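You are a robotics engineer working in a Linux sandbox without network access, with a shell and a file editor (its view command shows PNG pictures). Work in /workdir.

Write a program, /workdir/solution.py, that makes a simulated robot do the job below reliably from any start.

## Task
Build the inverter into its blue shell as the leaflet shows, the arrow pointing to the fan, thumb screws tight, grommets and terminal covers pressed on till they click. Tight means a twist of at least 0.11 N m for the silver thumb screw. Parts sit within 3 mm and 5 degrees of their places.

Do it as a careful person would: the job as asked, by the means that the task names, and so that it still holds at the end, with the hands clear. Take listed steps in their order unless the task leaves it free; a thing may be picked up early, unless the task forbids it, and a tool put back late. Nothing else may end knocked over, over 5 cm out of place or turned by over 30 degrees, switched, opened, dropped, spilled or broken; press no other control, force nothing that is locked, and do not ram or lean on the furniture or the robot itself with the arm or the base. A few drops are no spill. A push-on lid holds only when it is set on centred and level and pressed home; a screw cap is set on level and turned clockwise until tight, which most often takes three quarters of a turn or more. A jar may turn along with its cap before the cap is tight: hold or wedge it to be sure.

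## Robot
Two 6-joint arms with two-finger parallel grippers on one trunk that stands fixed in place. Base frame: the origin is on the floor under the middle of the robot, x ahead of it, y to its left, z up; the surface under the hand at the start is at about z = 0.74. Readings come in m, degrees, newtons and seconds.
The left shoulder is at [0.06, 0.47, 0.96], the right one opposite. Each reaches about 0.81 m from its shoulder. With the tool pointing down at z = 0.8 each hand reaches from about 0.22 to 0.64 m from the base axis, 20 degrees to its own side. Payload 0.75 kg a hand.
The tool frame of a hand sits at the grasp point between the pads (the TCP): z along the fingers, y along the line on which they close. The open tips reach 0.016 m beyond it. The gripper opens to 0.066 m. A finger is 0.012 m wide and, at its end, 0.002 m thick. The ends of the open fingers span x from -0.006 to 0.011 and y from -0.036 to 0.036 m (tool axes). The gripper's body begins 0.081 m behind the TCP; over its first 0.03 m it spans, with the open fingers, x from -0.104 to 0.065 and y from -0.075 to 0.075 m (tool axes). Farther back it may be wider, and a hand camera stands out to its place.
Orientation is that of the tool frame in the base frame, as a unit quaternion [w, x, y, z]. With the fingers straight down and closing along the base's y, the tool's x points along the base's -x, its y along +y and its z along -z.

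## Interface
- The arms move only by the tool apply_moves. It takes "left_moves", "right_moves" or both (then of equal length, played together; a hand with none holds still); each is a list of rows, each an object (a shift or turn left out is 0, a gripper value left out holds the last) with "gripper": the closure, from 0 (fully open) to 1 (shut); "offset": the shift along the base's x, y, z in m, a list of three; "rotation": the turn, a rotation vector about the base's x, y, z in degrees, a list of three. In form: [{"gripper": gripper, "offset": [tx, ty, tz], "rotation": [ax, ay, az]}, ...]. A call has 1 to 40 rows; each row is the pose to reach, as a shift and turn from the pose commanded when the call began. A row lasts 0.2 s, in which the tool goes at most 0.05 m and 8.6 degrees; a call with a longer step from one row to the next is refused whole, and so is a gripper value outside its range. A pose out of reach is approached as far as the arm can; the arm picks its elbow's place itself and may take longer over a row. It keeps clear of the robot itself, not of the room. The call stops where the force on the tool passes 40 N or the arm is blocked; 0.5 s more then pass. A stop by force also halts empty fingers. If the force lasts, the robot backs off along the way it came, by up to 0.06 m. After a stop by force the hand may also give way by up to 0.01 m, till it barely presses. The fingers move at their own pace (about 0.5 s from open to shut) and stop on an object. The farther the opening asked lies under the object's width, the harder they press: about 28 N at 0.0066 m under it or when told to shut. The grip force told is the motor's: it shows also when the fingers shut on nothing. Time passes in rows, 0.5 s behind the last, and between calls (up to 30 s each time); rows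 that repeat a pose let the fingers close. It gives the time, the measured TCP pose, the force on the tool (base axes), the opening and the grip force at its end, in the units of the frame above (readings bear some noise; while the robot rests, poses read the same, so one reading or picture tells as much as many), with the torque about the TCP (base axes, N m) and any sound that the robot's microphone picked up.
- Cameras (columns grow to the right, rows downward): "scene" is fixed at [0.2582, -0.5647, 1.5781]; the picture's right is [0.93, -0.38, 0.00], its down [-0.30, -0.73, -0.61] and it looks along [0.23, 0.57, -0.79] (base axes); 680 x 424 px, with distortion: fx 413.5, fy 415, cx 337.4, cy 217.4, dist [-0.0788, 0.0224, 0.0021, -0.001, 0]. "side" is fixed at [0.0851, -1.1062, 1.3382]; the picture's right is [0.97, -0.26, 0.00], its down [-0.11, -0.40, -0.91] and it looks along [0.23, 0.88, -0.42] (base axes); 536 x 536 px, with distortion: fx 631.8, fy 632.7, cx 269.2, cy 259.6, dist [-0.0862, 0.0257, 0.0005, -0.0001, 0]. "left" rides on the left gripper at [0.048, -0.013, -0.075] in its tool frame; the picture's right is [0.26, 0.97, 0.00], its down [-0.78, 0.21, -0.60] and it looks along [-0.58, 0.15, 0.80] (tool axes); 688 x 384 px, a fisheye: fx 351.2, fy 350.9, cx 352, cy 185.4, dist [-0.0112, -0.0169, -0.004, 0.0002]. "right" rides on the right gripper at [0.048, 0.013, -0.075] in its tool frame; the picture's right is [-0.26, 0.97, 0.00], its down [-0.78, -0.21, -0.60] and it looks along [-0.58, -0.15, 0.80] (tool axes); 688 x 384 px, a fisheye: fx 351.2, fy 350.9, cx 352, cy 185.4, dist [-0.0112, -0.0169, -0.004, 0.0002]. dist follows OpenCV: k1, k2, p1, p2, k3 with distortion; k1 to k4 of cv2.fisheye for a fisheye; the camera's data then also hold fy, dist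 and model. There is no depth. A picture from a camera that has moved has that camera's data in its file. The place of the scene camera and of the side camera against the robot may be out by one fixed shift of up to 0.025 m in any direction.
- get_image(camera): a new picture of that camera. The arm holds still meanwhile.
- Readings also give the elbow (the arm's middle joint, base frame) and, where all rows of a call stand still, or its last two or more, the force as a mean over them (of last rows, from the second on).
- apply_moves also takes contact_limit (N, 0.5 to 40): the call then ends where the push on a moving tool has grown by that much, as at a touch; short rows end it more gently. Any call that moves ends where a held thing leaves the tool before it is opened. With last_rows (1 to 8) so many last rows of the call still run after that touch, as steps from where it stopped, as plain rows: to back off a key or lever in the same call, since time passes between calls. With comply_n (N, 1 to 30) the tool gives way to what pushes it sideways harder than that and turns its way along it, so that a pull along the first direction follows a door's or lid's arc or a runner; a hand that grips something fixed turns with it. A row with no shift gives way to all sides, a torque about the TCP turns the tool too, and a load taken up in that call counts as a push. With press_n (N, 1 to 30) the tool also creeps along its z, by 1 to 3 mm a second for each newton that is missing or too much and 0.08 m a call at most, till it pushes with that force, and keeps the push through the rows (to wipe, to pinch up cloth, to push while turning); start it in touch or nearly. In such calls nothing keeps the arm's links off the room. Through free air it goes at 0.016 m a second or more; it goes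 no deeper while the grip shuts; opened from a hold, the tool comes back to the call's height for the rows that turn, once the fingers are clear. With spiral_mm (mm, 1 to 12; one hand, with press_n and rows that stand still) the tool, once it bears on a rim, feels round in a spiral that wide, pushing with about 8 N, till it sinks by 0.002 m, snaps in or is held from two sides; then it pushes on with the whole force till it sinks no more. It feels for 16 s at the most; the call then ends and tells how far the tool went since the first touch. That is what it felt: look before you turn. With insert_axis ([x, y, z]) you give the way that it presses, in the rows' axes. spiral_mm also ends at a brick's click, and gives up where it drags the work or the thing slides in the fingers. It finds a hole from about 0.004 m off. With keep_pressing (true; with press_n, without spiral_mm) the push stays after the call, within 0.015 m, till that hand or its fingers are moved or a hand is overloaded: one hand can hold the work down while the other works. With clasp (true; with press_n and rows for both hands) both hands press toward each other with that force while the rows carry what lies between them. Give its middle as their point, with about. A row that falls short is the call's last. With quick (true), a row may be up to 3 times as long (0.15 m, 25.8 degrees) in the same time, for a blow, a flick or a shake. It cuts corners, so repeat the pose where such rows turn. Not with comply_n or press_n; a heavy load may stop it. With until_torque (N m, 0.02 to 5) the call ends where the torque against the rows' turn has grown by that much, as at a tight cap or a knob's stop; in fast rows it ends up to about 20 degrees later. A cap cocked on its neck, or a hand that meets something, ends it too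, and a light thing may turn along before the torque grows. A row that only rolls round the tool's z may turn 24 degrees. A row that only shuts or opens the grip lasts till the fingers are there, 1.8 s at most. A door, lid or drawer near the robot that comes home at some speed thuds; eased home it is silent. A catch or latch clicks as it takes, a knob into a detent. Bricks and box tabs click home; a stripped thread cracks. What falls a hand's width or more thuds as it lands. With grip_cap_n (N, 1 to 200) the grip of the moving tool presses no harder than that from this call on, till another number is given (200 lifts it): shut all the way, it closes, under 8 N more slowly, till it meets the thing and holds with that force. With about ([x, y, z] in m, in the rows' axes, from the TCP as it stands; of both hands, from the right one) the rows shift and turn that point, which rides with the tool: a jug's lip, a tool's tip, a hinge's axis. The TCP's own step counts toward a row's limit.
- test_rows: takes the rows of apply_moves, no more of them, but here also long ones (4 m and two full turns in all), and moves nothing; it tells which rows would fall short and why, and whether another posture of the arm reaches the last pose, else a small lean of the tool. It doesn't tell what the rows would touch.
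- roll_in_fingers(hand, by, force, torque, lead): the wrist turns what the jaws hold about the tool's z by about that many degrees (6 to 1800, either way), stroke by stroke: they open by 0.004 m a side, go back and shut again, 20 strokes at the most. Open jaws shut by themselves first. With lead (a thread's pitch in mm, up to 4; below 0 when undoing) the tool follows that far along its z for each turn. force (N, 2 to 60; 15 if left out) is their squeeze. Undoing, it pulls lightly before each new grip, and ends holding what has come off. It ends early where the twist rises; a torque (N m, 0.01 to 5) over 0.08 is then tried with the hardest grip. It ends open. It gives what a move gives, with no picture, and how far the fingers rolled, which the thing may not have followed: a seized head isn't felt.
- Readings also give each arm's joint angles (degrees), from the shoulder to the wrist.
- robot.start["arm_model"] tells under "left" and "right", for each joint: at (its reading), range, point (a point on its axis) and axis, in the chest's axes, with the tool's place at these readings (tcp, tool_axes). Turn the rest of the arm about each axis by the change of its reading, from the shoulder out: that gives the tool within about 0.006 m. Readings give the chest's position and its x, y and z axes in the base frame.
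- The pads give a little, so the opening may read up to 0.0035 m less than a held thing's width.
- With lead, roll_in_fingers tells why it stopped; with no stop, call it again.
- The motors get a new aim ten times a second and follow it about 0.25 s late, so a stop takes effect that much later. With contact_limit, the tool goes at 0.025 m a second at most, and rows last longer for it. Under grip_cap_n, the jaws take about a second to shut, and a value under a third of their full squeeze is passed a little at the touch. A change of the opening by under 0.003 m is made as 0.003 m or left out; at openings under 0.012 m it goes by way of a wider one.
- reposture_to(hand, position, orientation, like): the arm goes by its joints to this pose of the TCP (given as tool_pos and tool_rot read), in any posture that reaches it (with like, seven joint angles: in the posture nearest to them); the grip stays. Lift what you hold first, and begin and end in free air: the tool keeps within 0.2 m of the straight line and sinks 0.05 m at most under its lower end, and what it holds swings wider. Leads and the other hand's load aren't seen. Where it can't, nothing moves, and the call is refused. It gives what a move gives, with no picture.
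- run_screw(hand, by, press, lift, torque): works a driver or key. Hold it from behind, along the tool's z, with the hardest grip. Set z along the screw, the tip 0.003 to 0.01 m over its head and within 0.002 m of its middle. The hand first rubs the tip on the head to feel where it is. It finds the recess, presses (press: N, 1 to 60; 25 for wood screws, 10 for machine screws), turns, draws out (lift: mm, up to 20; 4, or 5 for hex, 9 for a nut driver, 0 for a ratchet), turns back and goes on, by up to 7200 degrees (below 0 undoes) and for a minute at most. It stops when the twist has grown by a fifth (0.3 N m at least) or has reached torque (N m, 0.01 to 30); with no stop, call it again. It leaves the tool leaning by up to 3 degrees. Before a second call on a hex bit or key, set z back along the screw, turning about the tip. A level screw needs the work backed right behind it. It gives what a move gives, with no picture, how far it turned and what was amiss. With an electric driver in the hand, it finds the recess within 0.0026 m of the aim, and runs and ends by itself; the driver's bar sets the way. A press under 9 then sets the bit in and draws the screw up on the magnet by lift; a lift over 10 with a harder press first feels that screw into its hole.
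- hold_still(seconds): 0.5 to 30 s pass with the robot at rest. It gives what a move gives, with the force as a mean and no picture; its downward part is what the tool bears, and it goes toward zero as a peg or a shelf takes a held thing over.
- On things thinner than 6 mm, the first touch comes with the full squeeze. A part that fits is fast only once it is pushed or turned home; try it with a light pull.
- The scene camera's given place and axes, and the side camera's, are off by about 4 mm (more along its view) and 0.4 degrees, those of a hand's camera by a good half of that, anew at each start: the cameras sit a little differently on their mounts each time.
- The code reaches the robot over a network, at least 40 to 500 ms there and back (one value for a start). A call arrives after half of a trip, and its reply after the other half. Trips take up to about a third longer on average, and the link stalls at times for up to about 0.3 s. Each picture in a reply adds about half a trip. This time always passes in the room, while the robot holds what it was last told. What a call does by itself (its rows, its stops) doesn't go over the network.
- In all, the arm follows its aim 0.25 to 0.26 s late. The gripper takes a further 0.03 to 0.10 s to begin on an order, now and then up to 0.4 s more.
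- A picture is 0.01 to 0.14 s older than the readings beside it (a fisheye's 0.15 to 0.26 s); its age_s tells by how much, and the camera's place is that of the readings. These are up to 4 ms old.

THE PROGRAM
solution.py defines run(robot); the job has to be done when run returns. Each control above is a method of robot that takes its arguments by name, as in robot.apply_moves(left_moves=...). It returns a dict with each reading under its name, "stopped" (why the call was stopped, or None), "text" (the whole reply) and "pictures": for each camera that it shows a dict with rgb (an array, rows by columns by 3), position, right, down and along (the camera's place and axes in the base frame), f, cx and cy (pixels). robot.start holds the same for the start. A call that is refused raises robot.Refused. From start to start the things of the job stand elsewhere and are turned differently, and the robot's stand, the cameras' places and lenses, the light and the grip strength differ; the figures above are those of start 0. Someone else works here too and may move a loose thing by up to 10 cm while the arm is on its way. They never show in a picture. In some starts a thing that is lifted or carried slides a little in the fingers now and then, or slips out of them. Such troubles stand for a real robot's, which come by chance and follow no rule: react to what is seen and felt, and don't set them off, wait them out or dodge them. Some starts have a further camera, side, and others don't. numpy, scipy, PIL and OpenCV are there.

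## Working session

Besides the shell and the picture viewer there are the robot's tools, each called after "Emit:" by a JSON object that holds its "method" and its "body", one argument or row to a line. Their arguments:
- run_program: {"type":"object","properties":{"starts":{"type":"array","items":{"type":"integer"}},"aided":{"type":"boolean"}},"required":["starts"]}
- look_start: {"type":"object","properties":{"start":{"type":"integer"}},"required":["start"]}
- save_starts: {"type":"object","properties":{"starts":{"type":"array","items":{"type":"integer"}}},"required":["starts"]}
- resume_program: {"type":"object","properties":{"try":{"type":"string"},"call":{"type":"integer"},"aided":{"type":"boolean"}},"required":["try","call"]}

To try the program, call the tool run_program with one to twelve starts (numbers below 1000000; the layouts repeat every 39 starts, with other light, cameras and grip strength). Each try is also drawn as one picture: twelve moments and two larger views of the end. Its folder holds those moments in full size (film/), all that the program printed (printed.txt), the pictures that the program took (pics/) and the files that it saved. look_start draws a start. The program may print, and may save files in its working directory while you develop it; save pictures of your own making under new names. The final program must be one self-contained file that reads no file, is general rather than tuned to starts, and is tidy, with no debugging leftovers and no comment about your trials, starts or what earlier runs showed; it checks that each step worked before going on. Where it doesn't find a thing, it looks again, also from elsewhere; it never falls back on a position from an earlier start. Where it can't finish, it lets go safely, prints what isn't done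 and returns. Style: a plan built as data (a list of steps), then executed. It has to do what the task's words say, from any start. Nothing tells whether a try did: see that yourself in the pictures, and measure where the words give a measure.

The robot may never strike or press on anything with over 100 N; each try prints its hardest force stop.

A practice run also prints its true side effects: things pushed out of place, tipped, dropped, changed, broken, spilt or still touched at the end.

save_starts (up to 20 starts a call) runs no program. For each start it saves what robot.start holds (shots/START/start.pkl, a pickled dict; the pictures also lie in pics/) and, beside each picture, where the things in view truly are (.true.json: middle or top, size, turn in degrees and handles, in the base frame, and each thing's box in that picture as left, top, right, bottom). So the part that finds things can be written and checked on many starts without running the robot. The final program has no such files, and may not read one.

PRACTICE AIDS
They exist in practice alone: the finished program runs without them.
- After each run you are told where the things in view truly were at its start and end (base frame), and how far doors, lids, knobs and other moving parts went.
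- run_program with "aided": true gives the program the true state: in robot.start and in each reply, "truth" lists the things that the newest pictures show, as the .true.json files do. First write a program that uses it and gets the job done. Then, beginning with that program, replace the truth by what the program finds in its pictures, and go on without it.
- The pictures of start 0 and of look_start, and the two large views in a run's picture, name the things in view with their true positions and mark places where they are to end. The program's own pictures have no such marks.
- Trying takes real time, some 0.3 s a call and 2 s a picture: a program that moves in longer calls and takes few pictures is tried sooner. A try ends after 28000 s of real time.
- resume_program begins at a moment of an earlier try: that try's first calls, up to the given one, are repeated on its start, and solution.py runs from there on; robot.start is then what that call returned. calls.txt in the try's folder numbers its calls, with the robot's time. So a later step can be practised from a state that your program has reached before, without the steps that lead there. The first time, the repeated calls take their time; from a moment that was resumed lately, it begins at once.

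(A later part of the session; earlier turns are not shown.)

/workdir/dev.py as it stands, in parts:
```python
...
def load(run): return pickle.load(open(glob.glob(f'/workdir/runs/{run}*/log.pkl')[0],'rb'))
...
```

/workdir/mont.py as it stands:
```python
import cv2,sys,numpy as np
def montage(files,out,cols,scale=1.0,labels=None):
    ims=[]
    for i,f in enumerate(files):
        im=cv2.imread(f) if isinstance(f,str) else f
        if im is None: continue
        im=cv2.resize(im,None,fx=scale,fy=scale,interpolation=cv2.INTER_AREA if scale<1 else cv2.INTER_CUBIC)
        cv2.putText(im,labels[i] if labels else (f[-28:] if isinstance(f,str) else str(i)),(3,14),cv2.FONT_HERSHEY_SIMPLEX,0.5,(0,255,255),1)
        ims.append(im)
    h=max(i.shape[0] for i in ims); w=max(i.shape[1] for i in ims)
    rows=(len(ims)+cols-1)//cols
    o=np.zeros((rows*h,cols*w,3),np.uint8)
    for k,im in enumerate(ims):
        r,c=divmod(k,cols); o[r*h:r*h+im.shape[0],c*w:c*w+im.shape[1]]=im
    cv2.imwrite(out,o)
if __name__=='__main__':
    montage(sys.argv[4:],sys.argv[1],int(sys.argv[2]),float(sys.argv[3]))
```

```bash
cd /workdir; cat src/d_fit.py src/e_parts.py dev.py kin0.py
```

```text
# ---------------------------------------------------------------- fitting a shape to a picture

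Edges = namedtuple("Edges", "index points normals targets weights bold")
Fit = namedtuple("Fit", "T cover seen spread")


def find_edges(view, shape, seen_as, reach, hidden_by=()):
    """Search `reach` pixels to both sides of each visible edge sample for that edge in the picture.

    `seen_as` is the shape's pose in the camera's frame; `hidden_by` lists other (shape, pose) pairs there.
    """
    eye = inv(seen_as)[:3, 3]
    index = shape.outline(eye)
    P = apply(seen_as, shape.samples[index, :3])
    uv = view.pixels(P)
    along = view.pixels(P + 0.1 * MM * shape.samples[index, 3:6] @ seen_as[:3, :3].T) - uv
    normals = unit(along[:, ::-1] * (1, -1))
    keep = (P[:, 2] > 0.01) & ((uv > 3) & (uv < view.size - 4)).all(axis=1)
    if keep.any():
        keep[keep] = view.sample(view.clear, uv[keep])[0] > 0
    for other, T in hidden_by:
        keep &= other.cast(inv(T)[:3, 3], unit(P) @ T[:3, :3])[0] > np.linalg.norm(P, axis=1) - MM
    index, uv, normals = index[keep], uv[keep], normals[keep]
    if not len(index):
        return Edges(index, np.zeros((0, 3)), normals, uv, np.zeros(0), np.zeros(0, bool))

    (far_a, a, face_a), (far_b, b, face_b) = (
        shape.cast(eye, view.rays(uv + side * normals) @ seen_as[:3, :3]) for side in (-1.5, 1.5))
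    paint_a, paint_b = shape.paints[a], shape.paints[b]
    bold = paint_a != paint_b
    creased = (a >= 0) & ((face_a * face_b).sum(axis=1) < 0.85) & (reach <= 2)
    keep = bold | creased
    index, uv, normals, paint_a, paint_b, bold = (x[keep] for x in (index, uv, normals, paint_a, paint_b, bold))
    if not len(index):
        return Edges(index, np.zeros((0, 3)), normals, uv, np.zeros(0), bold)

    steps = np.arange(-reach - 2, reach + 3)
    line = uv[:, None] + steps[:, None] * normals[:, None]
    colour = view.sample(view.colour, line)
    clear = view.sample(view.clear, line) > 0
    change = np.linalg.norm(colour[:, 2:] - colour[:, :-2], axis=2)
    before, here, after = change[:, :-2], change[:, 1:-1], change[:, 2:]
    score = np.tanh(here / 0.12) * ((here >= before) & (here > after) & clear[:, :-4] & clear[:, 4:])
    for paint in set(paint_a[bold]) | set(paint_b[bold]):
        if paint:
            like = likeness(paint, colour)
            for own, other, inner, outer in ((paint_a, paint_b, like[:, :-4], like[:, 4:]),
                                             (paint_b, paint_a, like[:, 4:], like[:, :-4])):
                rows = bold & (own == paint)
                score[rows] *= inner[rows]
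                rows &= other == ""
                score[rows] *= 1 - 0.85 * outer[rows]
    best = (score * np.exp(-0.5 * (steps[2:-2] / (reach + 0.5)) ** 2)).argmax(axis=1)
    pick = np.arange(len(index)), best
    fine = 0.5 * (after[pick] - before[pick]) / np.maximum(2 * here[pick] - before[pick] - after[pick], 1e-6)
    targets = uv + (steps[2:-2][best] + np.clip(fine, -0.5, 0.5))[:, None] * normals
    weights = np.where(score[pick] > 0.12, score[pick], 0) * np.where(bold, 1.0, 0.3)
    return Edges(index, shape.samples[index, :3], normals, targets, weights, bold)


def edge_misfit(view, seen_as, edges):
    """How far each edge lies off in pixels, and how that changes with a twist of the shape."""
    P = apply(seen_as, edges.points)
    uv = view.pixels(P)
    pull = np.stack([((view.pixels(P + 1e-5 * axis) - uv) * edges.normals).sum(axis=1)
                     for axis in seen_as[:3, :3].T], axis=1) / 1e-5
    return ((edges.targets - uv) * edges.normals).sum(axis=1), np.c_[pull, np.cross(edges.points, pull)]


def doubt(mm, degrees):
    """A covariance of a twist from its spreads along and about the three axes."""
    return np.diag(np.r_[np.ones(3) * mm * MM, np.radians(np.ones(3) * degrees)] ** 2)


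def carried(T, covariance):
    """The covariance of a twist in one frame, as seen from the frame in which that has the pose T."""
    A = np.block([[T[:3, :3], skew(T[:3, 3]) @ T[:3, :3]], [np.zeros((3, 3)), T[:3, :3]]])
    return A @ covariance @ A.T


def fit_shape(view, shape, guess, spread, reaches=(14, 10, 6, 4, 2, 2), hidden_by=(), start=None):
    """Fit a shape's pose (base frame) to a picture, given a guess and its covariance in the shape's frame."""
    to_camera = inv(view.T)
    hidden_by = [(other, to_camera @ T) for other, T in hidden_by]
    expected = to_camera @ guess
    seen_as = expected if start is None else to_camera @ start
    prior = information = np.linalg.inv(spread)
    cover = seen = 0
    for reach in reaches:
        edges = find_edges(view, shape, seen_as, reach, hidden_by)
        seen = int(edges.bold.sum())
        if (edges.weights > 0).sum() < 6:
            return Fit(view.T @ seen_as, 0.0, seen, spread)
        for scale in (max(0.5, reach / 2), max(0.5, reach / 4), max(0.5, reach / 6)):
            miss, J = edge_misfit(view, seen_as, edges)
            w = edges.weights / (1 + (miss / scale) ** 2) ** 2 / (1 + scale ** 2)
            information = prior + J.T @ (w[:, None] * J)
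            step = np.linalg.solve(information, J.T @ (w * miss) - prior @ twist(inv(expected) @ seen_as))
            seen_as = seen_as @ untwist(step)
        cover = float(((np.abs(miss) < max(1.0, reach / 3)) & (edges.weights > 0) & edges.bold).sum()) / max(seen, 1)
    return Fit(view.T @ seen_as, cover, seen, np.linalg.inv(information))


# ---------------------------------------------------------------- the hand (tool frame, mm)

def both(make):
    return [make(1), make(-1)]


def finger(side, gap, drawn=True):
    corners = [(9, 0, 16), (-0.9, 0, 16), (9, 1.8, 16), (-0.9, 1.8, 16),
               (20, 4.9, -40), (-19.7, 4.9, -40), (21.6, 21, -40), (-5, 21, -40)]
    return Solid([(x, side * (gap / 2 + y), z) for x, y, z in corners], "black", crease=179, drawn=drawn)


def knuckle(side, gap):
    y = side * (gap / 2 + np.array([6.0, 25.0]))
    root = [(x, side * (gap / 2 + b), z) for x, b, z in
            [(20, 4.9, -38), (-19.5, 4.7, -38), (21.6, 20.6, -38), (-5, 21, -38),
             (23, 6, -55), (-26, 6, -55), (23, 27, -55), (-8, 27, -55),
             (24, 7, -81), (-26, 8, -81), (24, 33, -81), (-8, 33, -81)]]
    return [Solid(root, "black", drawn=False),
            lathe((23, 0, -54), [(y[0], 8.5), (y[1], 9.8)], "black", axis=1, sides=12, drawn=False)]


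def fingers(gap):
    """The two fingers at an opening in mm."""
    return Shape([finger(1, gap), finger(-1, gap)] + knuckle(1, gap) + knuckle(-1, gap), 1.0)
import os; os.environ["OMP_NUM_THREADS"]=os.environ["OPENBLAS_NUM_THREADS"]="1"
import pickle,glob,json,os,sys,time
for _f in sorted(glob.glob('/workdir/src/[a-h]_*.py')): exec(compile(open(_f).read(),_f,'exec'))
from mont import montage
np.set_printoptions(linewidth=200,precision=2,suppress=True)
def load(run): return pickle.load(open(glob.glob(f'/workdir/runs/{run}*/log.pkl')[0],'rb'))
def overlay(view,items,scale=2,crop=None,gamma=0.75):
    im=(255*(view.rgb[:,:,::-1]/255.)**gamma).astype(np.uint8)
    im=cv2.resize(im,None,fx=scale,fy=scale,interpolation=cv2.INTER_CUBIC)
    cols=[(0,0,255),(0,255,0),(255,0,255),(0,255,255),(255,255,0)]
    for k,(shape,T) in enumerate(items):
        Tc=inv(view.T)@T
        idx=shape.outline(inv(Tc)[:3,3]); P=apply(Tc,shape.samples[idx,:3]); uv=view.pixels(P)
        for u,v in (uv+.5)*scale-.5:
            if -5<u<1e4 and -5<v<1e4: cv2.circle(im,(int(round(u)),int(round(v))),0 if scale<2.5 else 1,cols[k%5],-1)
    if crop is not None:
        x0,y0,x1,y1=[int(c*scale) for c in crop]; im=im[y0:y1,x0:x1]
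    return np.ascontiguousarray(im)
def grid(im,x0,y0,scale,step=20):
    im=im.copy()
    for x in range((x0//step+1)*step,x0+int(im.shape[1]/scale),step):
        X_=int((x-x0+.5)*scale); cv2.line(im,(X_,0),(X_,6),(0,255,255),1); cv2.putText(im,str(x),(X_-12,30),0,0.35,(0,255,255),1)
        for y in range((y0//step+1)*step,y0+int(im.shape[0]/scale),step):
            cv2.circle(im,(X_,int((y-y0+.5)*scale)),1,(0,255,255),-1)
    for y in range((y0//step+1)*step,y0+int(im.shape[0]/scale),step):
        Y_=int((y-y0+.5)*scale); cv2.putText(im,str(y),(2,Y_+4),0,0.35,(0,255,255),1)
    return im
def tool_of(r,h):
    q=r[h+'_tool_rot']; return pose(r[h+'_tool_pos'],Rotation.from_quat(list(q[1:])+list(q[:1])).as_matrix())
def tune(make,params,obs,fixed=(),rounds=(4,3,2,2),prior=1.0,verbose=True):
    """obs: list of dict(view,T,spread[,guess,extra]); joint fit of the dims and each pose (Schur)"""
    P=dict(params); names=[k for k in P if k not in fixed]; P0=dict(P)
    for o in obs: o.setdefault('guess',o['T'].copy())
    for reach in rounds:
        H=np.eye(len(names))/prior**2/25; b=np.array([P0[k]-P[k] for k in names])/prior**2/25; cov=[]
        cache={}
        for o in obs:
            ex=o.get('extra',{}); key=repr(ex)
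            if key not in cache:
                sh=make(**P,**ex); S=sh.samples; D=[]
                for k in names:
                    s2=make(**{**P,k:P[k]+0.01},**ex)
                    # move each sample as its solid's nearest edge moves
                    d=np.zeros((len(S),3))
                    for si,(a,c) in enumerate(zip(sh.solids,s2.solids)):
                        dc=(c.corners-a.corners)/0.01
                        if not np.abs(dc).max()>1e-9 or not a.drawn: continue
                        rows=np.flatnonzero(S[:,13]==si); j=0
                        for e in a.edges:
                            cnt=max(1,round(norm(e[1]-e[0])/sh.spacing)); t=((np.arange(cnt)+.5)/cnt)[:,None]
                            i0=np.abs(a.corners-e[0]).sum(1).argmin(); i1=np.abs(a.corners-e[1]).sum(1).argmin()
                            d[rows[j:j+cnt]]=dc[i0]*(1-t)+dc[i1]*t; j+=cnt
                    D.append(d)
                cache[key]=(sh,np.array(D))
            sh,D=cache[key]; v=o['view']
            f=fit_shape(v,sh,o['guess'],o['spread'],(reach,),start=o['T'],hidden_by=o.get('hid',())); o['T']=f.T; o['cover']=f.cover; cov.append(f.cover)
            sa=inv(v.T)@f.T; e=find_edges(v,sh,sa,reach,[(a,inv(v.T)@b_) for a,b_ in o.get('hid',())])
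            if len(e.index)<6: continue
            miss,J=edge_misfit(v,sa,e); sc=max(.6,reach/3); w=e.weights/(1+(miss/sc)**2)**2
            Jd=np.einsum('knj,nj->nk',D[:,e.index],J[:,:3])
            pr=np.linalg.inv(o['spread']); A=pr+J.T@(w[:,None]*J); B=J.T@(w[:,None]*Jd); g=J.T@(w*miss)-pr@twist(inv(o['guess'])@f.T)
            H+=Jd.T@(w[:,None]*Jd)-B.T@np.linalg.solve(A,B); b+=Jd.T@(w*miss)-B.T@np.linalg.solve(A,g)
        st=np.linalg.solve(H,b)
        for k,s in zip(names,st): P[k]+=s
    sd=np.sqrt(np.diag(np.linalg.inv(H)))
    if verbose: print('cover',np.round(np.percentile(cov,[0,10,50,90]),2),', '.join(f'{k}={P[k]:.2f}'+(f'(±{s:.1f})' if s>.15 else '') for k,s in zip(names,sd)))
    return P
MOUNT={'left':pose((.048,-.013,-.075),Rotation.from_matrix([[0.256, -0.7758, -0.5766], [0.9667, 0.2053, 0.153], [0, -0.5965, 0.8026]]).as_matrix())}
MOUNT['right']=np.diag([1,-1,1,1.])@MOUNT['left']@np.diag([-1,1,1,1.])
_mk={}
def finger_clear(v,M,gap):
    key=(M.tobytes(),round(gap*2000))
    if key not in _mk:
        w,h=v.size; uv=np.stack(np.meshgrid(np.arange(0.5,w,2),np.arange(0.5,h,2)),-1).reshape(-1,2)
        rays=v.rays(uv); hit=(fingers(gap*1000).cast(M[:3,3],rays@M[:3,:3].T)[1]>=0)|(rays[:,2]<0.5)
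        m=cv2.resize(hit.reshape(h//2,w//2).astype(np.uint8),(w,h),interpolation=cv2.INTER_NEAREST)
        _mk[key]=1-cv2.dilate(m,np.ones((5,5),np.uint8))
    return _mk[key]
def calib(pic,h,gap):
    v=View(pic,MOUNT[h]); f=fit_shape(v,fingers(gap*1000),np.eye(4),doubt(2.2,.22),(24,16,10,6,4,3,3)); return inv(f.T)@MOUNT[h],f
def views(run,tag=None):
    L=load(run); M={}; out=[]
    for l in L:
        h=l['cam']
        if h not in MOUNT: continue
        gap=l['r'][h+'_finger_gap']
        if h not in M:
            d=glob.glob(f'/workdir/runs/{run}*/pics/000_{h}.png')[0]; p=json.load(open(d[:-3]+'json')); p['rgb']=cv2.imread(d)[:,:,::-1].copy()
            M[h]=calib(p,h,0.066)[0]
        v=View(l['pic']); v.tool=v.T@inv(MOUNT[h]); v.M=M[h]; v.T=v.tool@M[h]; v.clear=finger_clear(v,M[h],gap); v.hand=h; v.l=l; v.q=np.array(l['r'][h+'_joint angles'])
        if tag is None or l['tag'] in tag: out.append(v)
    return out
import numpy as np, pickle, time, os, sys, cv2
from scipy.spatial.transform import Rotation as Rot
def quat_R(q): return Rot.from_quat([q[1],q[2],q[3],q[0]]).as_matrix()
DOWN=np.diag([-1.,1.,-1.])
def rz(a): return Rot.from_euler('z',a,degrees=True).as_matrix()
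def ry(a): return Rot.from_euler('y',a,degrees=True).as_matrix()
def rx(a): return Rot.from_euler('x',a,degrees=True).as_matrix()
SH={'left':np.array([0.06,0.47,0.96]),'right':np.array([0.06,-0.47,0.96])}
SG={'left':-1,'right':1}
L1=np.hypot(.3,.06);A1=np.degrees(np.arctan2(.06,.3));L2=.3;L3=.2
def fk(h,q):
    q1,q2,_,q4,q5,q6,q7=q; s=SG[h]
    R=rz(s*q1); e=SH[h]+R@ry(q2+A1)@[0,0,L1]
    R=R@ry(q2+q4); w=e+R@[0,0,L2]
    R=R@rz(s*q5)@ry(q6)@rz(s*q7)
    return w+R@[0,0,L3],R
def ik(h,p,R):
    s=SG[h]; w=p-R[:,2]*L3-SH[h]; r=np.hypot(w[0],w[1]); d=np.linalg.norm(w)
    if d>L1+L2-0.001: return None
    a=np.degrees(np.arctan2(w[1],w[0]))
    q2=np.degrees(np.arctan2(r,w[2])-np.arccos((L1**2+d*d-L2**2)/(2*L1*d)))-A1
    q4=180-np.degrees(np.arccos((L1**2+L2**2-d*d)/(2*L1*L2)))+A1
    M=(rz(a)@ry(q2+q4)).T@R
    q5,q6,q7=Rot.from_matrix(M).as_euler('ZYZ',degrees=True)
    q=np.array([s*a,q2,0,q4,s*q5,q6,s*q7])
    if q2>69 or q6>125 or abs(q7)>173: return None
    return q
def orient(h,p,tilt,roll=0,az=None):
    if az is None: az=np.degrees(np.arctan2(p[1]-SH[h][1],p[0]-SH[h][0]))
    return rz(az)@ry(-tilt)@DOWN@rz(roll)
class Bot:
    verbose=False
    def __init__(s,robot):
        s.robot=robot; s.r=robot.start; s.log=[]; s.mv=[]
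        s.cmd={h:(np.array(s.r[h+'_tool_pos']),quat_R(s.r[h+'_tool_rot'])) for h in SH}
    def go(s,h,p,R,grip=None,step=0.03,**kw):
        p=np.array(p,float)
        if ik(h,p,R) is None: print('unreachable',h,p); return None
        p0,R0=s.cmd[h]; d=p-p0; rv=Rot.from_matrix(R@R0.T).as_rotvec(degrees=True)
        n=int(max(1,np.ceil(np.linalg.norm(d)/step),np.ceil(np.linalg.norm(rv)/6)))
        rows=[dict(offset=list(d*(i+1)/n),rotation=list(rv*(i+1)/n)) for i in range(n)]
        if grip is not None:
            for r in rows: r['gripper']=grip
        r=s.r=s.robot.apply_moves(**{h+'_moves':rows+rows[-1:]},**kw)
        s.cmd[h]=(p,R)
        s.mv.append(dict(h=h,q0=ik(h,p0,R0),qc=ik(h,p,R),q=np.array(r[h+'_joint angles']),f=r[h+'_contact_force'],m=r[h+'_moment']))
        if s.verbose: print(h,np.round(p,3),'err',np.round((np.array(r[h+'_tool_pos'])-p)*1000,1),np.round(Rot.from_matrix(quat_R(r[h+'_tool_rot'])@R.T).as_rotvec(degrees=True),2),r['stopped'],r[h+'_contact_force'])
        return r
    def pic(s,h,tag=''):
        r=s.robot.get_image(camera=h); s.log.append(dict(cam=h,tag=tag,pic=r['pictures'][h],r={k:v for k,v in s.r.items() if k not in('pictures','truth')},truth=r.get('truth'),cmd=dict(s.cmd))); return r
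    def save(s): pickle.dump(s.log,open('log.pkl','wb')); pickle.dump(s.mv,open('mv.pkl','wb'))

    def look(s,h,c,d,tilt,roll,tag,zmin=0.82):
        c=np.array(c,float)
        R=orient(h,c,tilt,roll)
        cam=np.array([.048,-.013 if h=='left' else .013,-.075])
        al=R@np.array([-.58,.15 if h=='left' else -.15,.8])
        p=c-al*d-R@cam
        while p[2]<zmin: p=p-al*0.005
        q=ik(h,p,R)
        if q is None or q[5]<10 or abs(q[4])>100: print('skip',tag,tilt,roll); return
        p0,R0=s.cmd[h]
        s.go(h,(p+p0)/2+[0,0,0.05],R0@Rot.from_rotvec(Rot.from_matrix(R0.T@R).as_rotvec()/2).as_matrix())
        s.go(h,p,R); s.pic(h,tag)
```

```bash
cd /workdir; ls v | head -100; ls runs; cat t2.py t3.py tab.py mont.py; python -c "
import pickle;print(pickle.load(open('Pshell.pkl','rb')))"
```

```text
a.png
b.png
003_start0
004_start0
005_start0
006_start0
006_start1
006_start2
007_start15
007_start22
007_start8
from dev import *
Q=list(itertools.product((1,-1),repeat=2))
def make(L,fl,wi,wy,wz,fx,fy,fz,li,lz,rx,rt,rz,px,py,pz,pr,ph,hx,hy,hr,lx0,lx1,ly0,ly1,so,si0,si1,sy,wo):
    s=[box((-L,L),(-wy,wy),(0,fl),'blue'),box((lx0,lx1),(ly0,ly1),(fz,fz+.1),'yellow')]
    for a in (1,-1):
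        s+=[box((-L,L),(a*wi,a*wy),(0,wz),'blue'),box((-fx,fx),(a*wy,a*fy),(fz-2,fz),'blue'),box((-fx,fx),(a*(fy-2),a*fy),(0,fz),'blue'),
            box((-L,L),(a*wy,a*wo),(12,wz-2.5),'blue',drawn=False),
            box((-rx,rx),(a*li,a*wi),(0,lz),'blue'),box((a*rx,a*(rx+rt)),(-wi,wi),(0,rz),'blue')]
    for a,b in Q:
        s+=[lathe((a*px,b*py,0),[(fl,pr),(pz,pr)],'brass',sides=12),lathe((a*px,b*py,0),[(pz,ph),(pz+.1,ph)],'black',sides=12),
            lathe((a*hx,b*hy,0),[(fz,hr),(fz+.1,hr)],'black',sides=12),
            box((a*so,a*L),(b*sy,b*wi),(0,wz),'blue'),box((a*si0,a*si1),(b*sy,b*wi),(0,wz),'blue')]
    return Shape(s,2.0)
P=dict(L=118,fl=2,wi=43,wy=45,wz=30,fx=95,fy=72,fz=8.7,li=35,lz=6,rx=85,rt=2,rz=10,px=101.5,py=37.5,pz=59,pr=4,ph=1.7,hx=70,hy=61.5,hr=3.2,lx0=-48.3,lx1=9.3,ly0=-68.6,ly1=-52.2,so=116,si0=108,si1=110,sy=40,wo=46)
if __name__=='__main__':
    sh=make(**P); obs=[]; t=time.time()
    for run,S in (('007_start8',flat(.46,.02,-90)),('007_start15',flat(.446,.021,-25)),('007_start22',flat(.485,.052,-133))):
        for v in views(run,['shell']):
            sp=carried(inv(S)@v.tool,doubt(5,3))
            f=fit_shape(v,sh,S,sp,(40,30,20,14,10,6,4,2,2))
            obs.append(dict(view=v,T=f.T,guess=S,spread=sp,cover=f.cover,seen=f.seen,run=run))
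    print(time.time()-t,len(sh.samples),len(sh.planes)); print(np.array([o['cover'] for o in obs]))
    pickle.dump(obs,open('obs_shell.pkl','wb'))
    montage([overlay(o['view'],[(sh,o['T'])],1.4) for o in obs[:4]],'v/a.png',2)
from t2 import *
obs=pickle.load(open('obs_shell.pkl','rb')); P=pickle.load(open('Pshell.pkl','rb')); sh=make(**P)
import collections; G=collections.defaultdict(list)
for o in obs: G[o['run'],o['view'].hand].append(o)
out={}
for k,os_ in G.items():
    S=os_[0]['guess']
    def err(o): v=o['view']; return twist(inv(v.tool)@S@inv(o['T'])@v.tool)
    med=np.median([err(o) for o in os_],0); rows=[]
    for o in os_:
        v=o['view']; f=fit_shape(v,sh,S,o['spread'],(6,4,2,2,2),start=o['T']); 
        f2=fit_shape(v,sh,S,o['spread'],(24,14,10,6,4,2,2,2),start=v.tool@inv(untwist(med))@inv(v.tool)@S)
        if f2.cover>f.cover: f=f2
        o['T']=f.T; o['cover']=f.cover
        cov=carried(inv(v.tool)@f.T,f.spread)
        rows.append(dict(q=v.q,tool=v.tool,e=err(o),cov=cov,cover=f.cover,seen=f.seen))
    out[k]=rows
    e=np.array([r['e'] for r in rows])*np.r_[[1000]*3,[57.3]*3]; w=np.array([np.r_[r['tool'][:3,:3]@r['e'][:3],r['tool'][:3,:3]@r['e'][3:]] for r in rows])*np.r_[[1000]*3,[57.3]*3]
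    print(k,'cover',np.percentile([r['cover'] for r in rows],[0,10,50]),'\n tool mean',e.mean(0),'sd',e.std(0),'\n base mean',w.mean(0),'sd',w.std(0),'\n meas sd',np.median([np.sqrt(np.diag(r['cov'])) for r in rows],0)*np.r_[[1000]*3,[57.3]*3])
pickle.dump(out,open('err.pkl','wb')); pickle.dump(obs,open('obs_shell.pkl','wb'))
import json,glob,pickle,numpy as np,collections
def truth(s):
    T={}
    for f in glob.glob(f'shots/{s}/pics/*.true.json'):
        for t in json.load(open(f))['things']:
            T[(t['name'],tuple(t['centre']))]=t
    return list(T.values())
if __name__=='__main__':
    by=collections.defaultdict(list)
    for s in range(39):
        for t in truth(s): by[t['name']].append((s,t))
    for n,l in by.items():
        print('==',n,len(l), set(tuple(t['size']) for s,t in l), set(k for s,t in l for k in t))
        if 'screw' in n or 'grommet' in n or 'cover' in n:
            c=np.array([t['centre'] for s,t in l]); print(c.min(0),c.max(0), collections.Counter((t['tilt'],tuple(t['foot_top_z'])) for s,t in l))
        else:
            print('; '.join(f"{s}:{t['centre'][0]:.3f},{t['centre'][1]:.3f},{t['centre'][2]:.3f} {t['yaw']:.0f}/{t['tilt']}" for s,t in l))
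import cv2,sys,numpy as np
def montage(files,out,cols,scale=1.0,labels=None):
    ims=[]
    for i,f in enumerate(files):
        im=cv2.imread(f) if isinstance(f,str) else f
        if im is None: continue
        im=cv2.resize(im,None,fx=scale,fy=scale,interpolation=cv2.INTER_AREA if scale<1 else cv2.INTER_CUBIC)
        cv2.putText(im,labels[i] if labels else (f[-28:] if isinstance(f,str) else str(i)),(3,14),cv2.FONT_HERSHEY_SIMPLEX,0.5,(0,255,255),1)
        ims.append(im)
    h=max(i.shape[0] for i in ims); w=max(i.shape[1] for i in ims)
    rows=(len(ims)+cols-1)//cols
    o=np.zeros((rows*h,cols*w,3),np.uint8)
    for k,im in enumerate(ims):
        r,c=divmod(k,cols); o[r*h:r*h+im.shape[0],c*w:c*w+im.shape[1]]=im
    cv2.imwrite(out,o)
if __name__=='__main__':
    montage(sys.argv[4:],sys.argv[1],int(sys.argv[2]),float(sys.argv[3]))
{'L': 118, 'fl': np.float64(2.0646971481211387), 'wi': np.float64(42.89637316847818), 'wy': np.float64(46.03611688034798), 'wz': np.float64(29.604069118867628), 'fx': np.float64(95.01305649765693), 'fy': 72, 'fz': np.float64(8.54708176271866), 'li': np.float64(36.242040772565815), 'lz': np.float64(4.8702053454964895), 'rx': np.float64(84.94367606044577), 'rt': np.float64(2.764977701509863), 'rz': np.float64(10.135446089406317), 'px': np.float64(101.03463299931762), 'py': np.float64(37.50165936954709), 'pz': 59, 'pr': np.float64(4.2701625861195405), 'ph': np.float64(2.0426951654110757), 'hx': np.float64(70.0245866251926), 'hy': np.float64(60.96954810391344), 'hr': np.float64(3.965411109561011), 'lx0': np.float64(-48.13742628965052), 'lx1': np.float64(8.261197341259388), 'ly0': np.float64(-68.09246630116617), 'ly1': np.float64(-51.75834629988906), 'so': np.float64(115.49754363720777), 'si0': np.float64(107.72481860429099), 'si1': np.float64(110.32799443410693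), 'sy': np.float64(39.84852191943564), 'wo': 46}
```

View /workdir/start0/pics/000_scene.png

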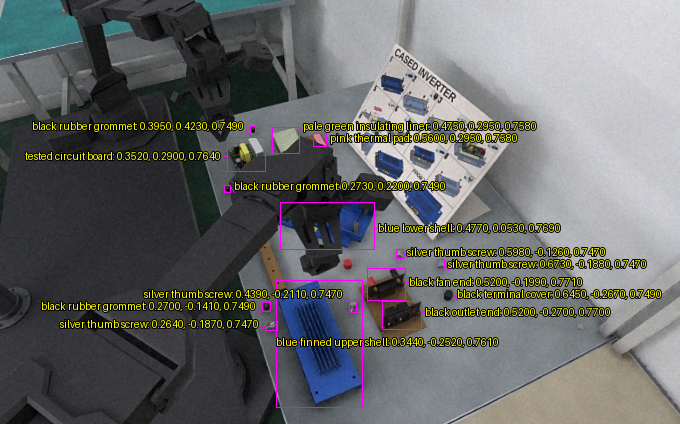

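```bash
cd /workdir; ls runs/004_start0/pics runs/005_start0/pics | grep png | tr '\n' ' '; python - <<'E'
from dev import *
L=load('005')
print([(i,l['tag'],l['cam']) for i,l in enumerate(L)])
L4=load('004')
print([(i,l['tag'],l['cam']) for i,l in enumerate(L4)])
montage([l['pic']['rgb'][:,:,::-1].copy() for l in L4],'v/a.png',2,1.4)
E
```

```text
000_left.png 000_right.png 000_scene.png 000_side.png 004_left.png 006_left.png 008_left.png 011_left.png 013_left.png 015_left.png 018_left.png 020_left.png 022_left.png 026_right.png 029_right.png 031_right.png 033_right.png 036_right.png 038_right.png 000_left.png 000_right.png 000_scene.png 000_side.png 005_left.png 008_left.png 012_left.png 016_left.png 019_left.png 023_left.png 027_left.png 030_left.png 034_left.png 038_left.png 042_left.png 045_left.png 049_left.png 053_left.png 056_left.png 060_left.png 064_left.png 068_left.png 072_left.png 075_left.png 080_left.png 084_left.png 087_left.png 092_right.png 096_right.png 099_right.png 103_right.png 107_right.png 111_right.png 114_right.png 118_right.png 121_right.png 125_right.png [(0, 'shell', 'left'), (1, 'shell', 'left'), (2, 'shell', 'left'), (3, 'shell', 'left'), (4, 'shell', 'left'), (5, 'shell', 'left'), (6, 'board', 'left'), (7, 'board', 'left'), (8, 'board', 'left'), (9, 'board', 'left'), (10, 'board', 'left'), (11, 'board', 'left'), (12, 'board', 'left'), (13, 'board', 'left'), (14, 'board', 'left'), (15, 'liner', 'left'), (16, 'liner', 'left'), (17, 'liner', 'left'), (18, 'pad', 'left'), (19, 'pad', 'left'), (20, 'pad', 'left'), (21, 'grom', 'left'), (22, 'grom', 'left'), (23, 'ends', 'right'), (24, 'ends', 'right'), (25, 'ends', 'right'), (26, 'ends', 'right'), (27, 'ends', 'right'), (28, 'ends', 'right'), (29, 'ends', 'right'), (30, 'upper', 'right'), (31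, 'upper', 'right'), (32, 'upper', 'right')]
[(0, 'leaf', 'left'), (1, 'leaf', 'left'), (2, 'leaf', 'left'), (3, 'leaf', 'left'), (4, 'leaf', 'left'), (5, 'leaf', 'left'), (6, 'leaf', 'left'), (7, 'leaf', 'left'), (8, 'leaf', 'left'), (9, 'leaf', 'right'), (10, 'leaf', 'right'), (11, 'leaf', 'right'), (12, 'leaf', 'right'), (13, 'leaf', 'right'), (14, 'leaf', 'right')]
```

View /workdir/v/a.png

```text
read_image /workdir/v/a.png failed: ret.returncode=1, ret.stderr=b'convert: the picture is 1926x4304 pixels; each side may be at most 4096\n'
```

```bash
cd /workdir; python - <<'E'
from dev import *
L4=load('004')
montage([L4[i]['pic']['rgb'][:,:,::-1].copy() for i in (1,4,7,10,12,13)],'v/a.png',2,1.3)
E
```

```text
(no output)
```

View /workdir/v/a.png

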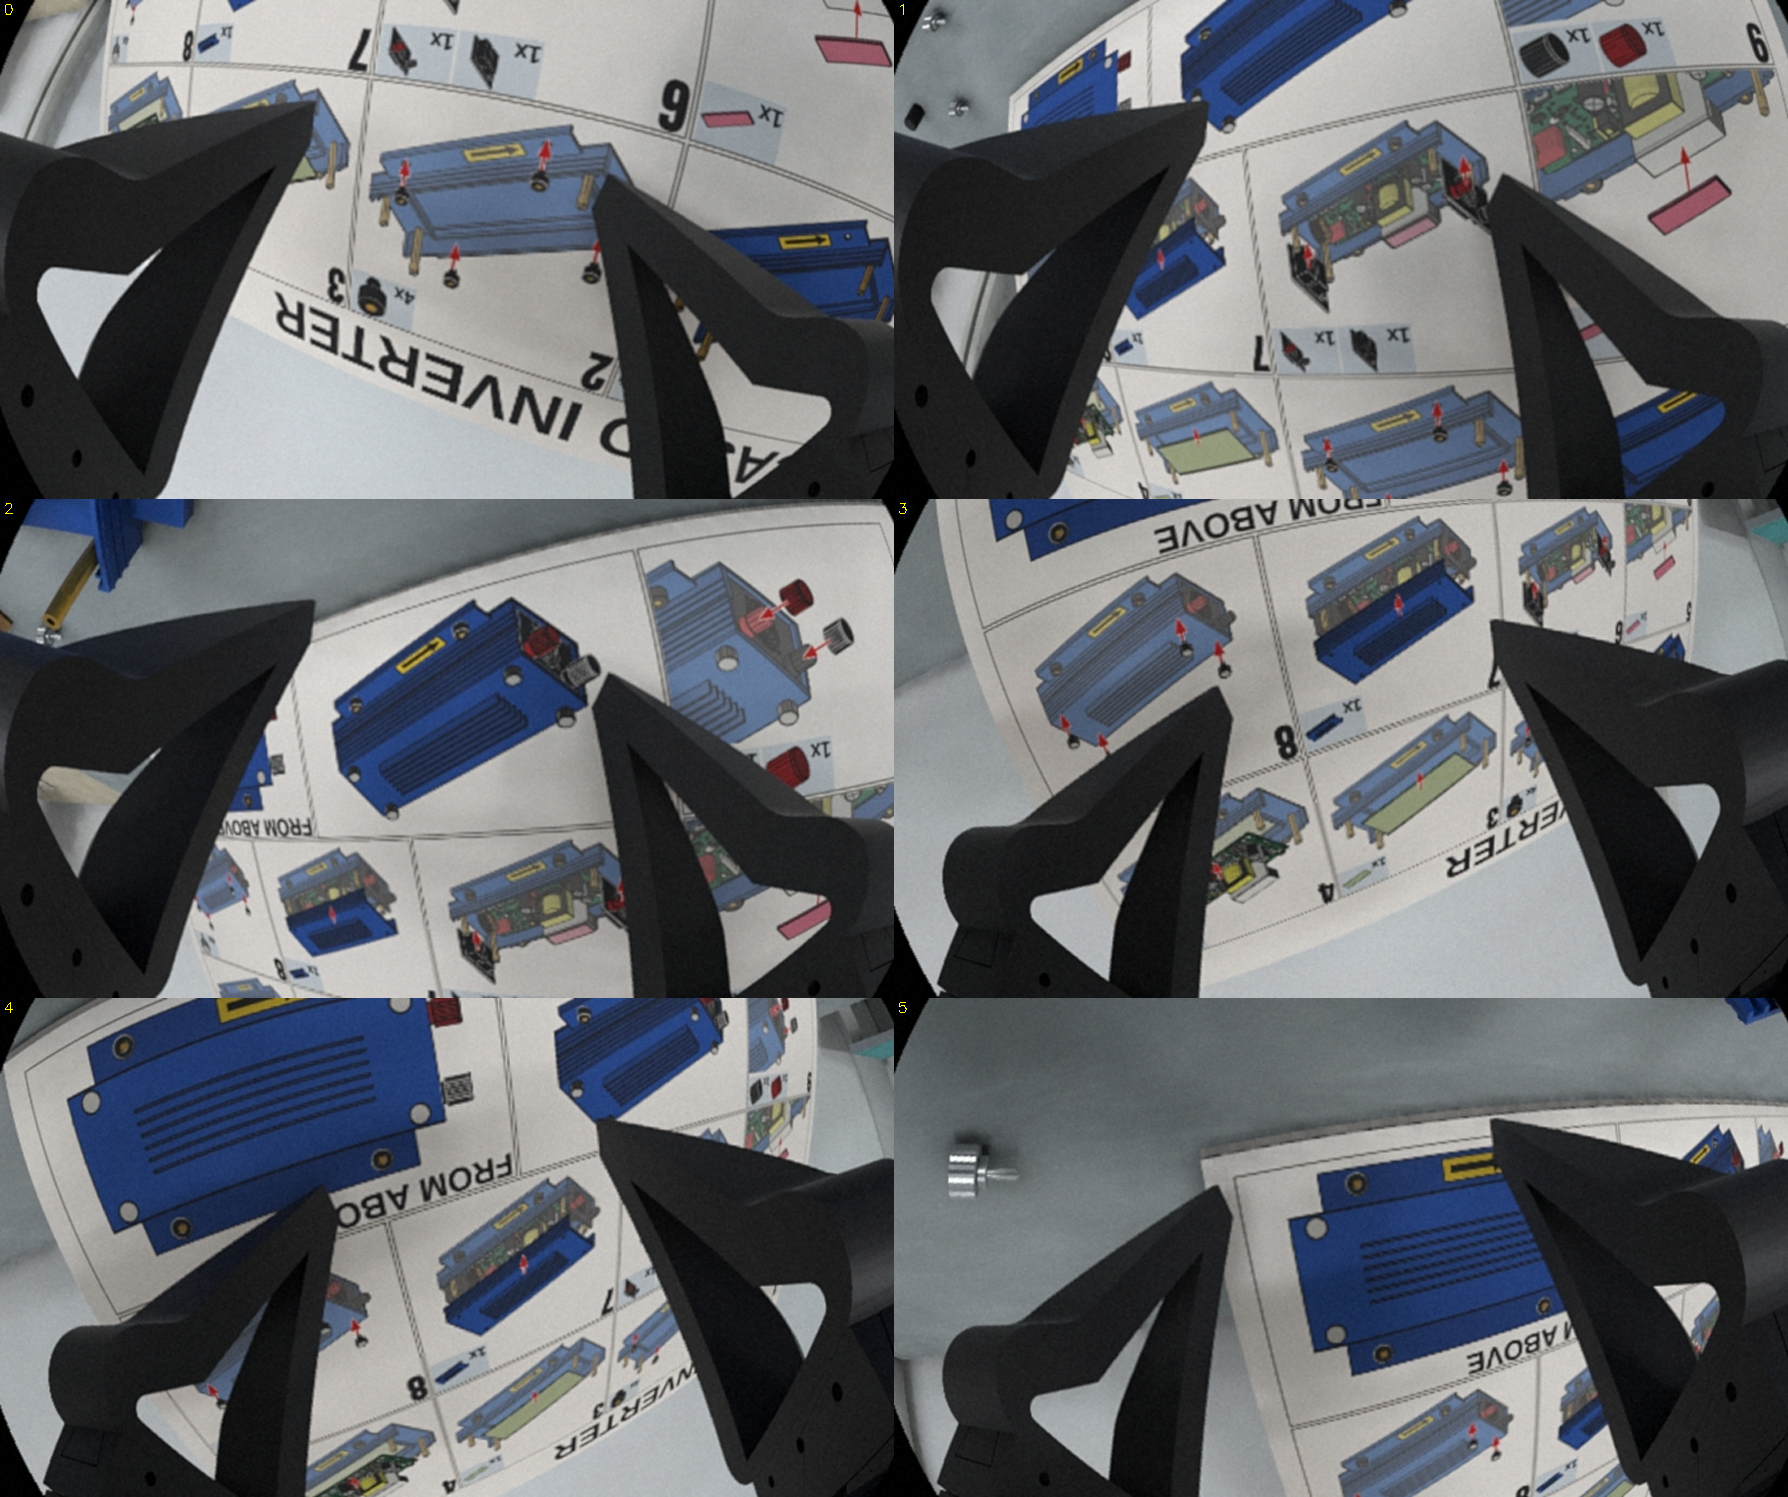

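```bash
cd /workdir; python - <<'E'
from dev import *
L=load('005')
g=lambda i:(255*(L[i]['pic']['rgb'][:,:,::-1]/255.)**.75).astype(np.uint8)
montage([g(i) for i in (6,8,10,12,15,16,18,21)],'v/a.png',2,1.3,[str(i) for i in (6,8,10,12,15,16,18,21)])
montage([g(i) for i in (23,24,25,26,27,29,30,32)],'v/b.png',2,1.3,[str(i) for i in (23,24,25,26,27,29,30,32)])
E
```

```text
(no output)
```

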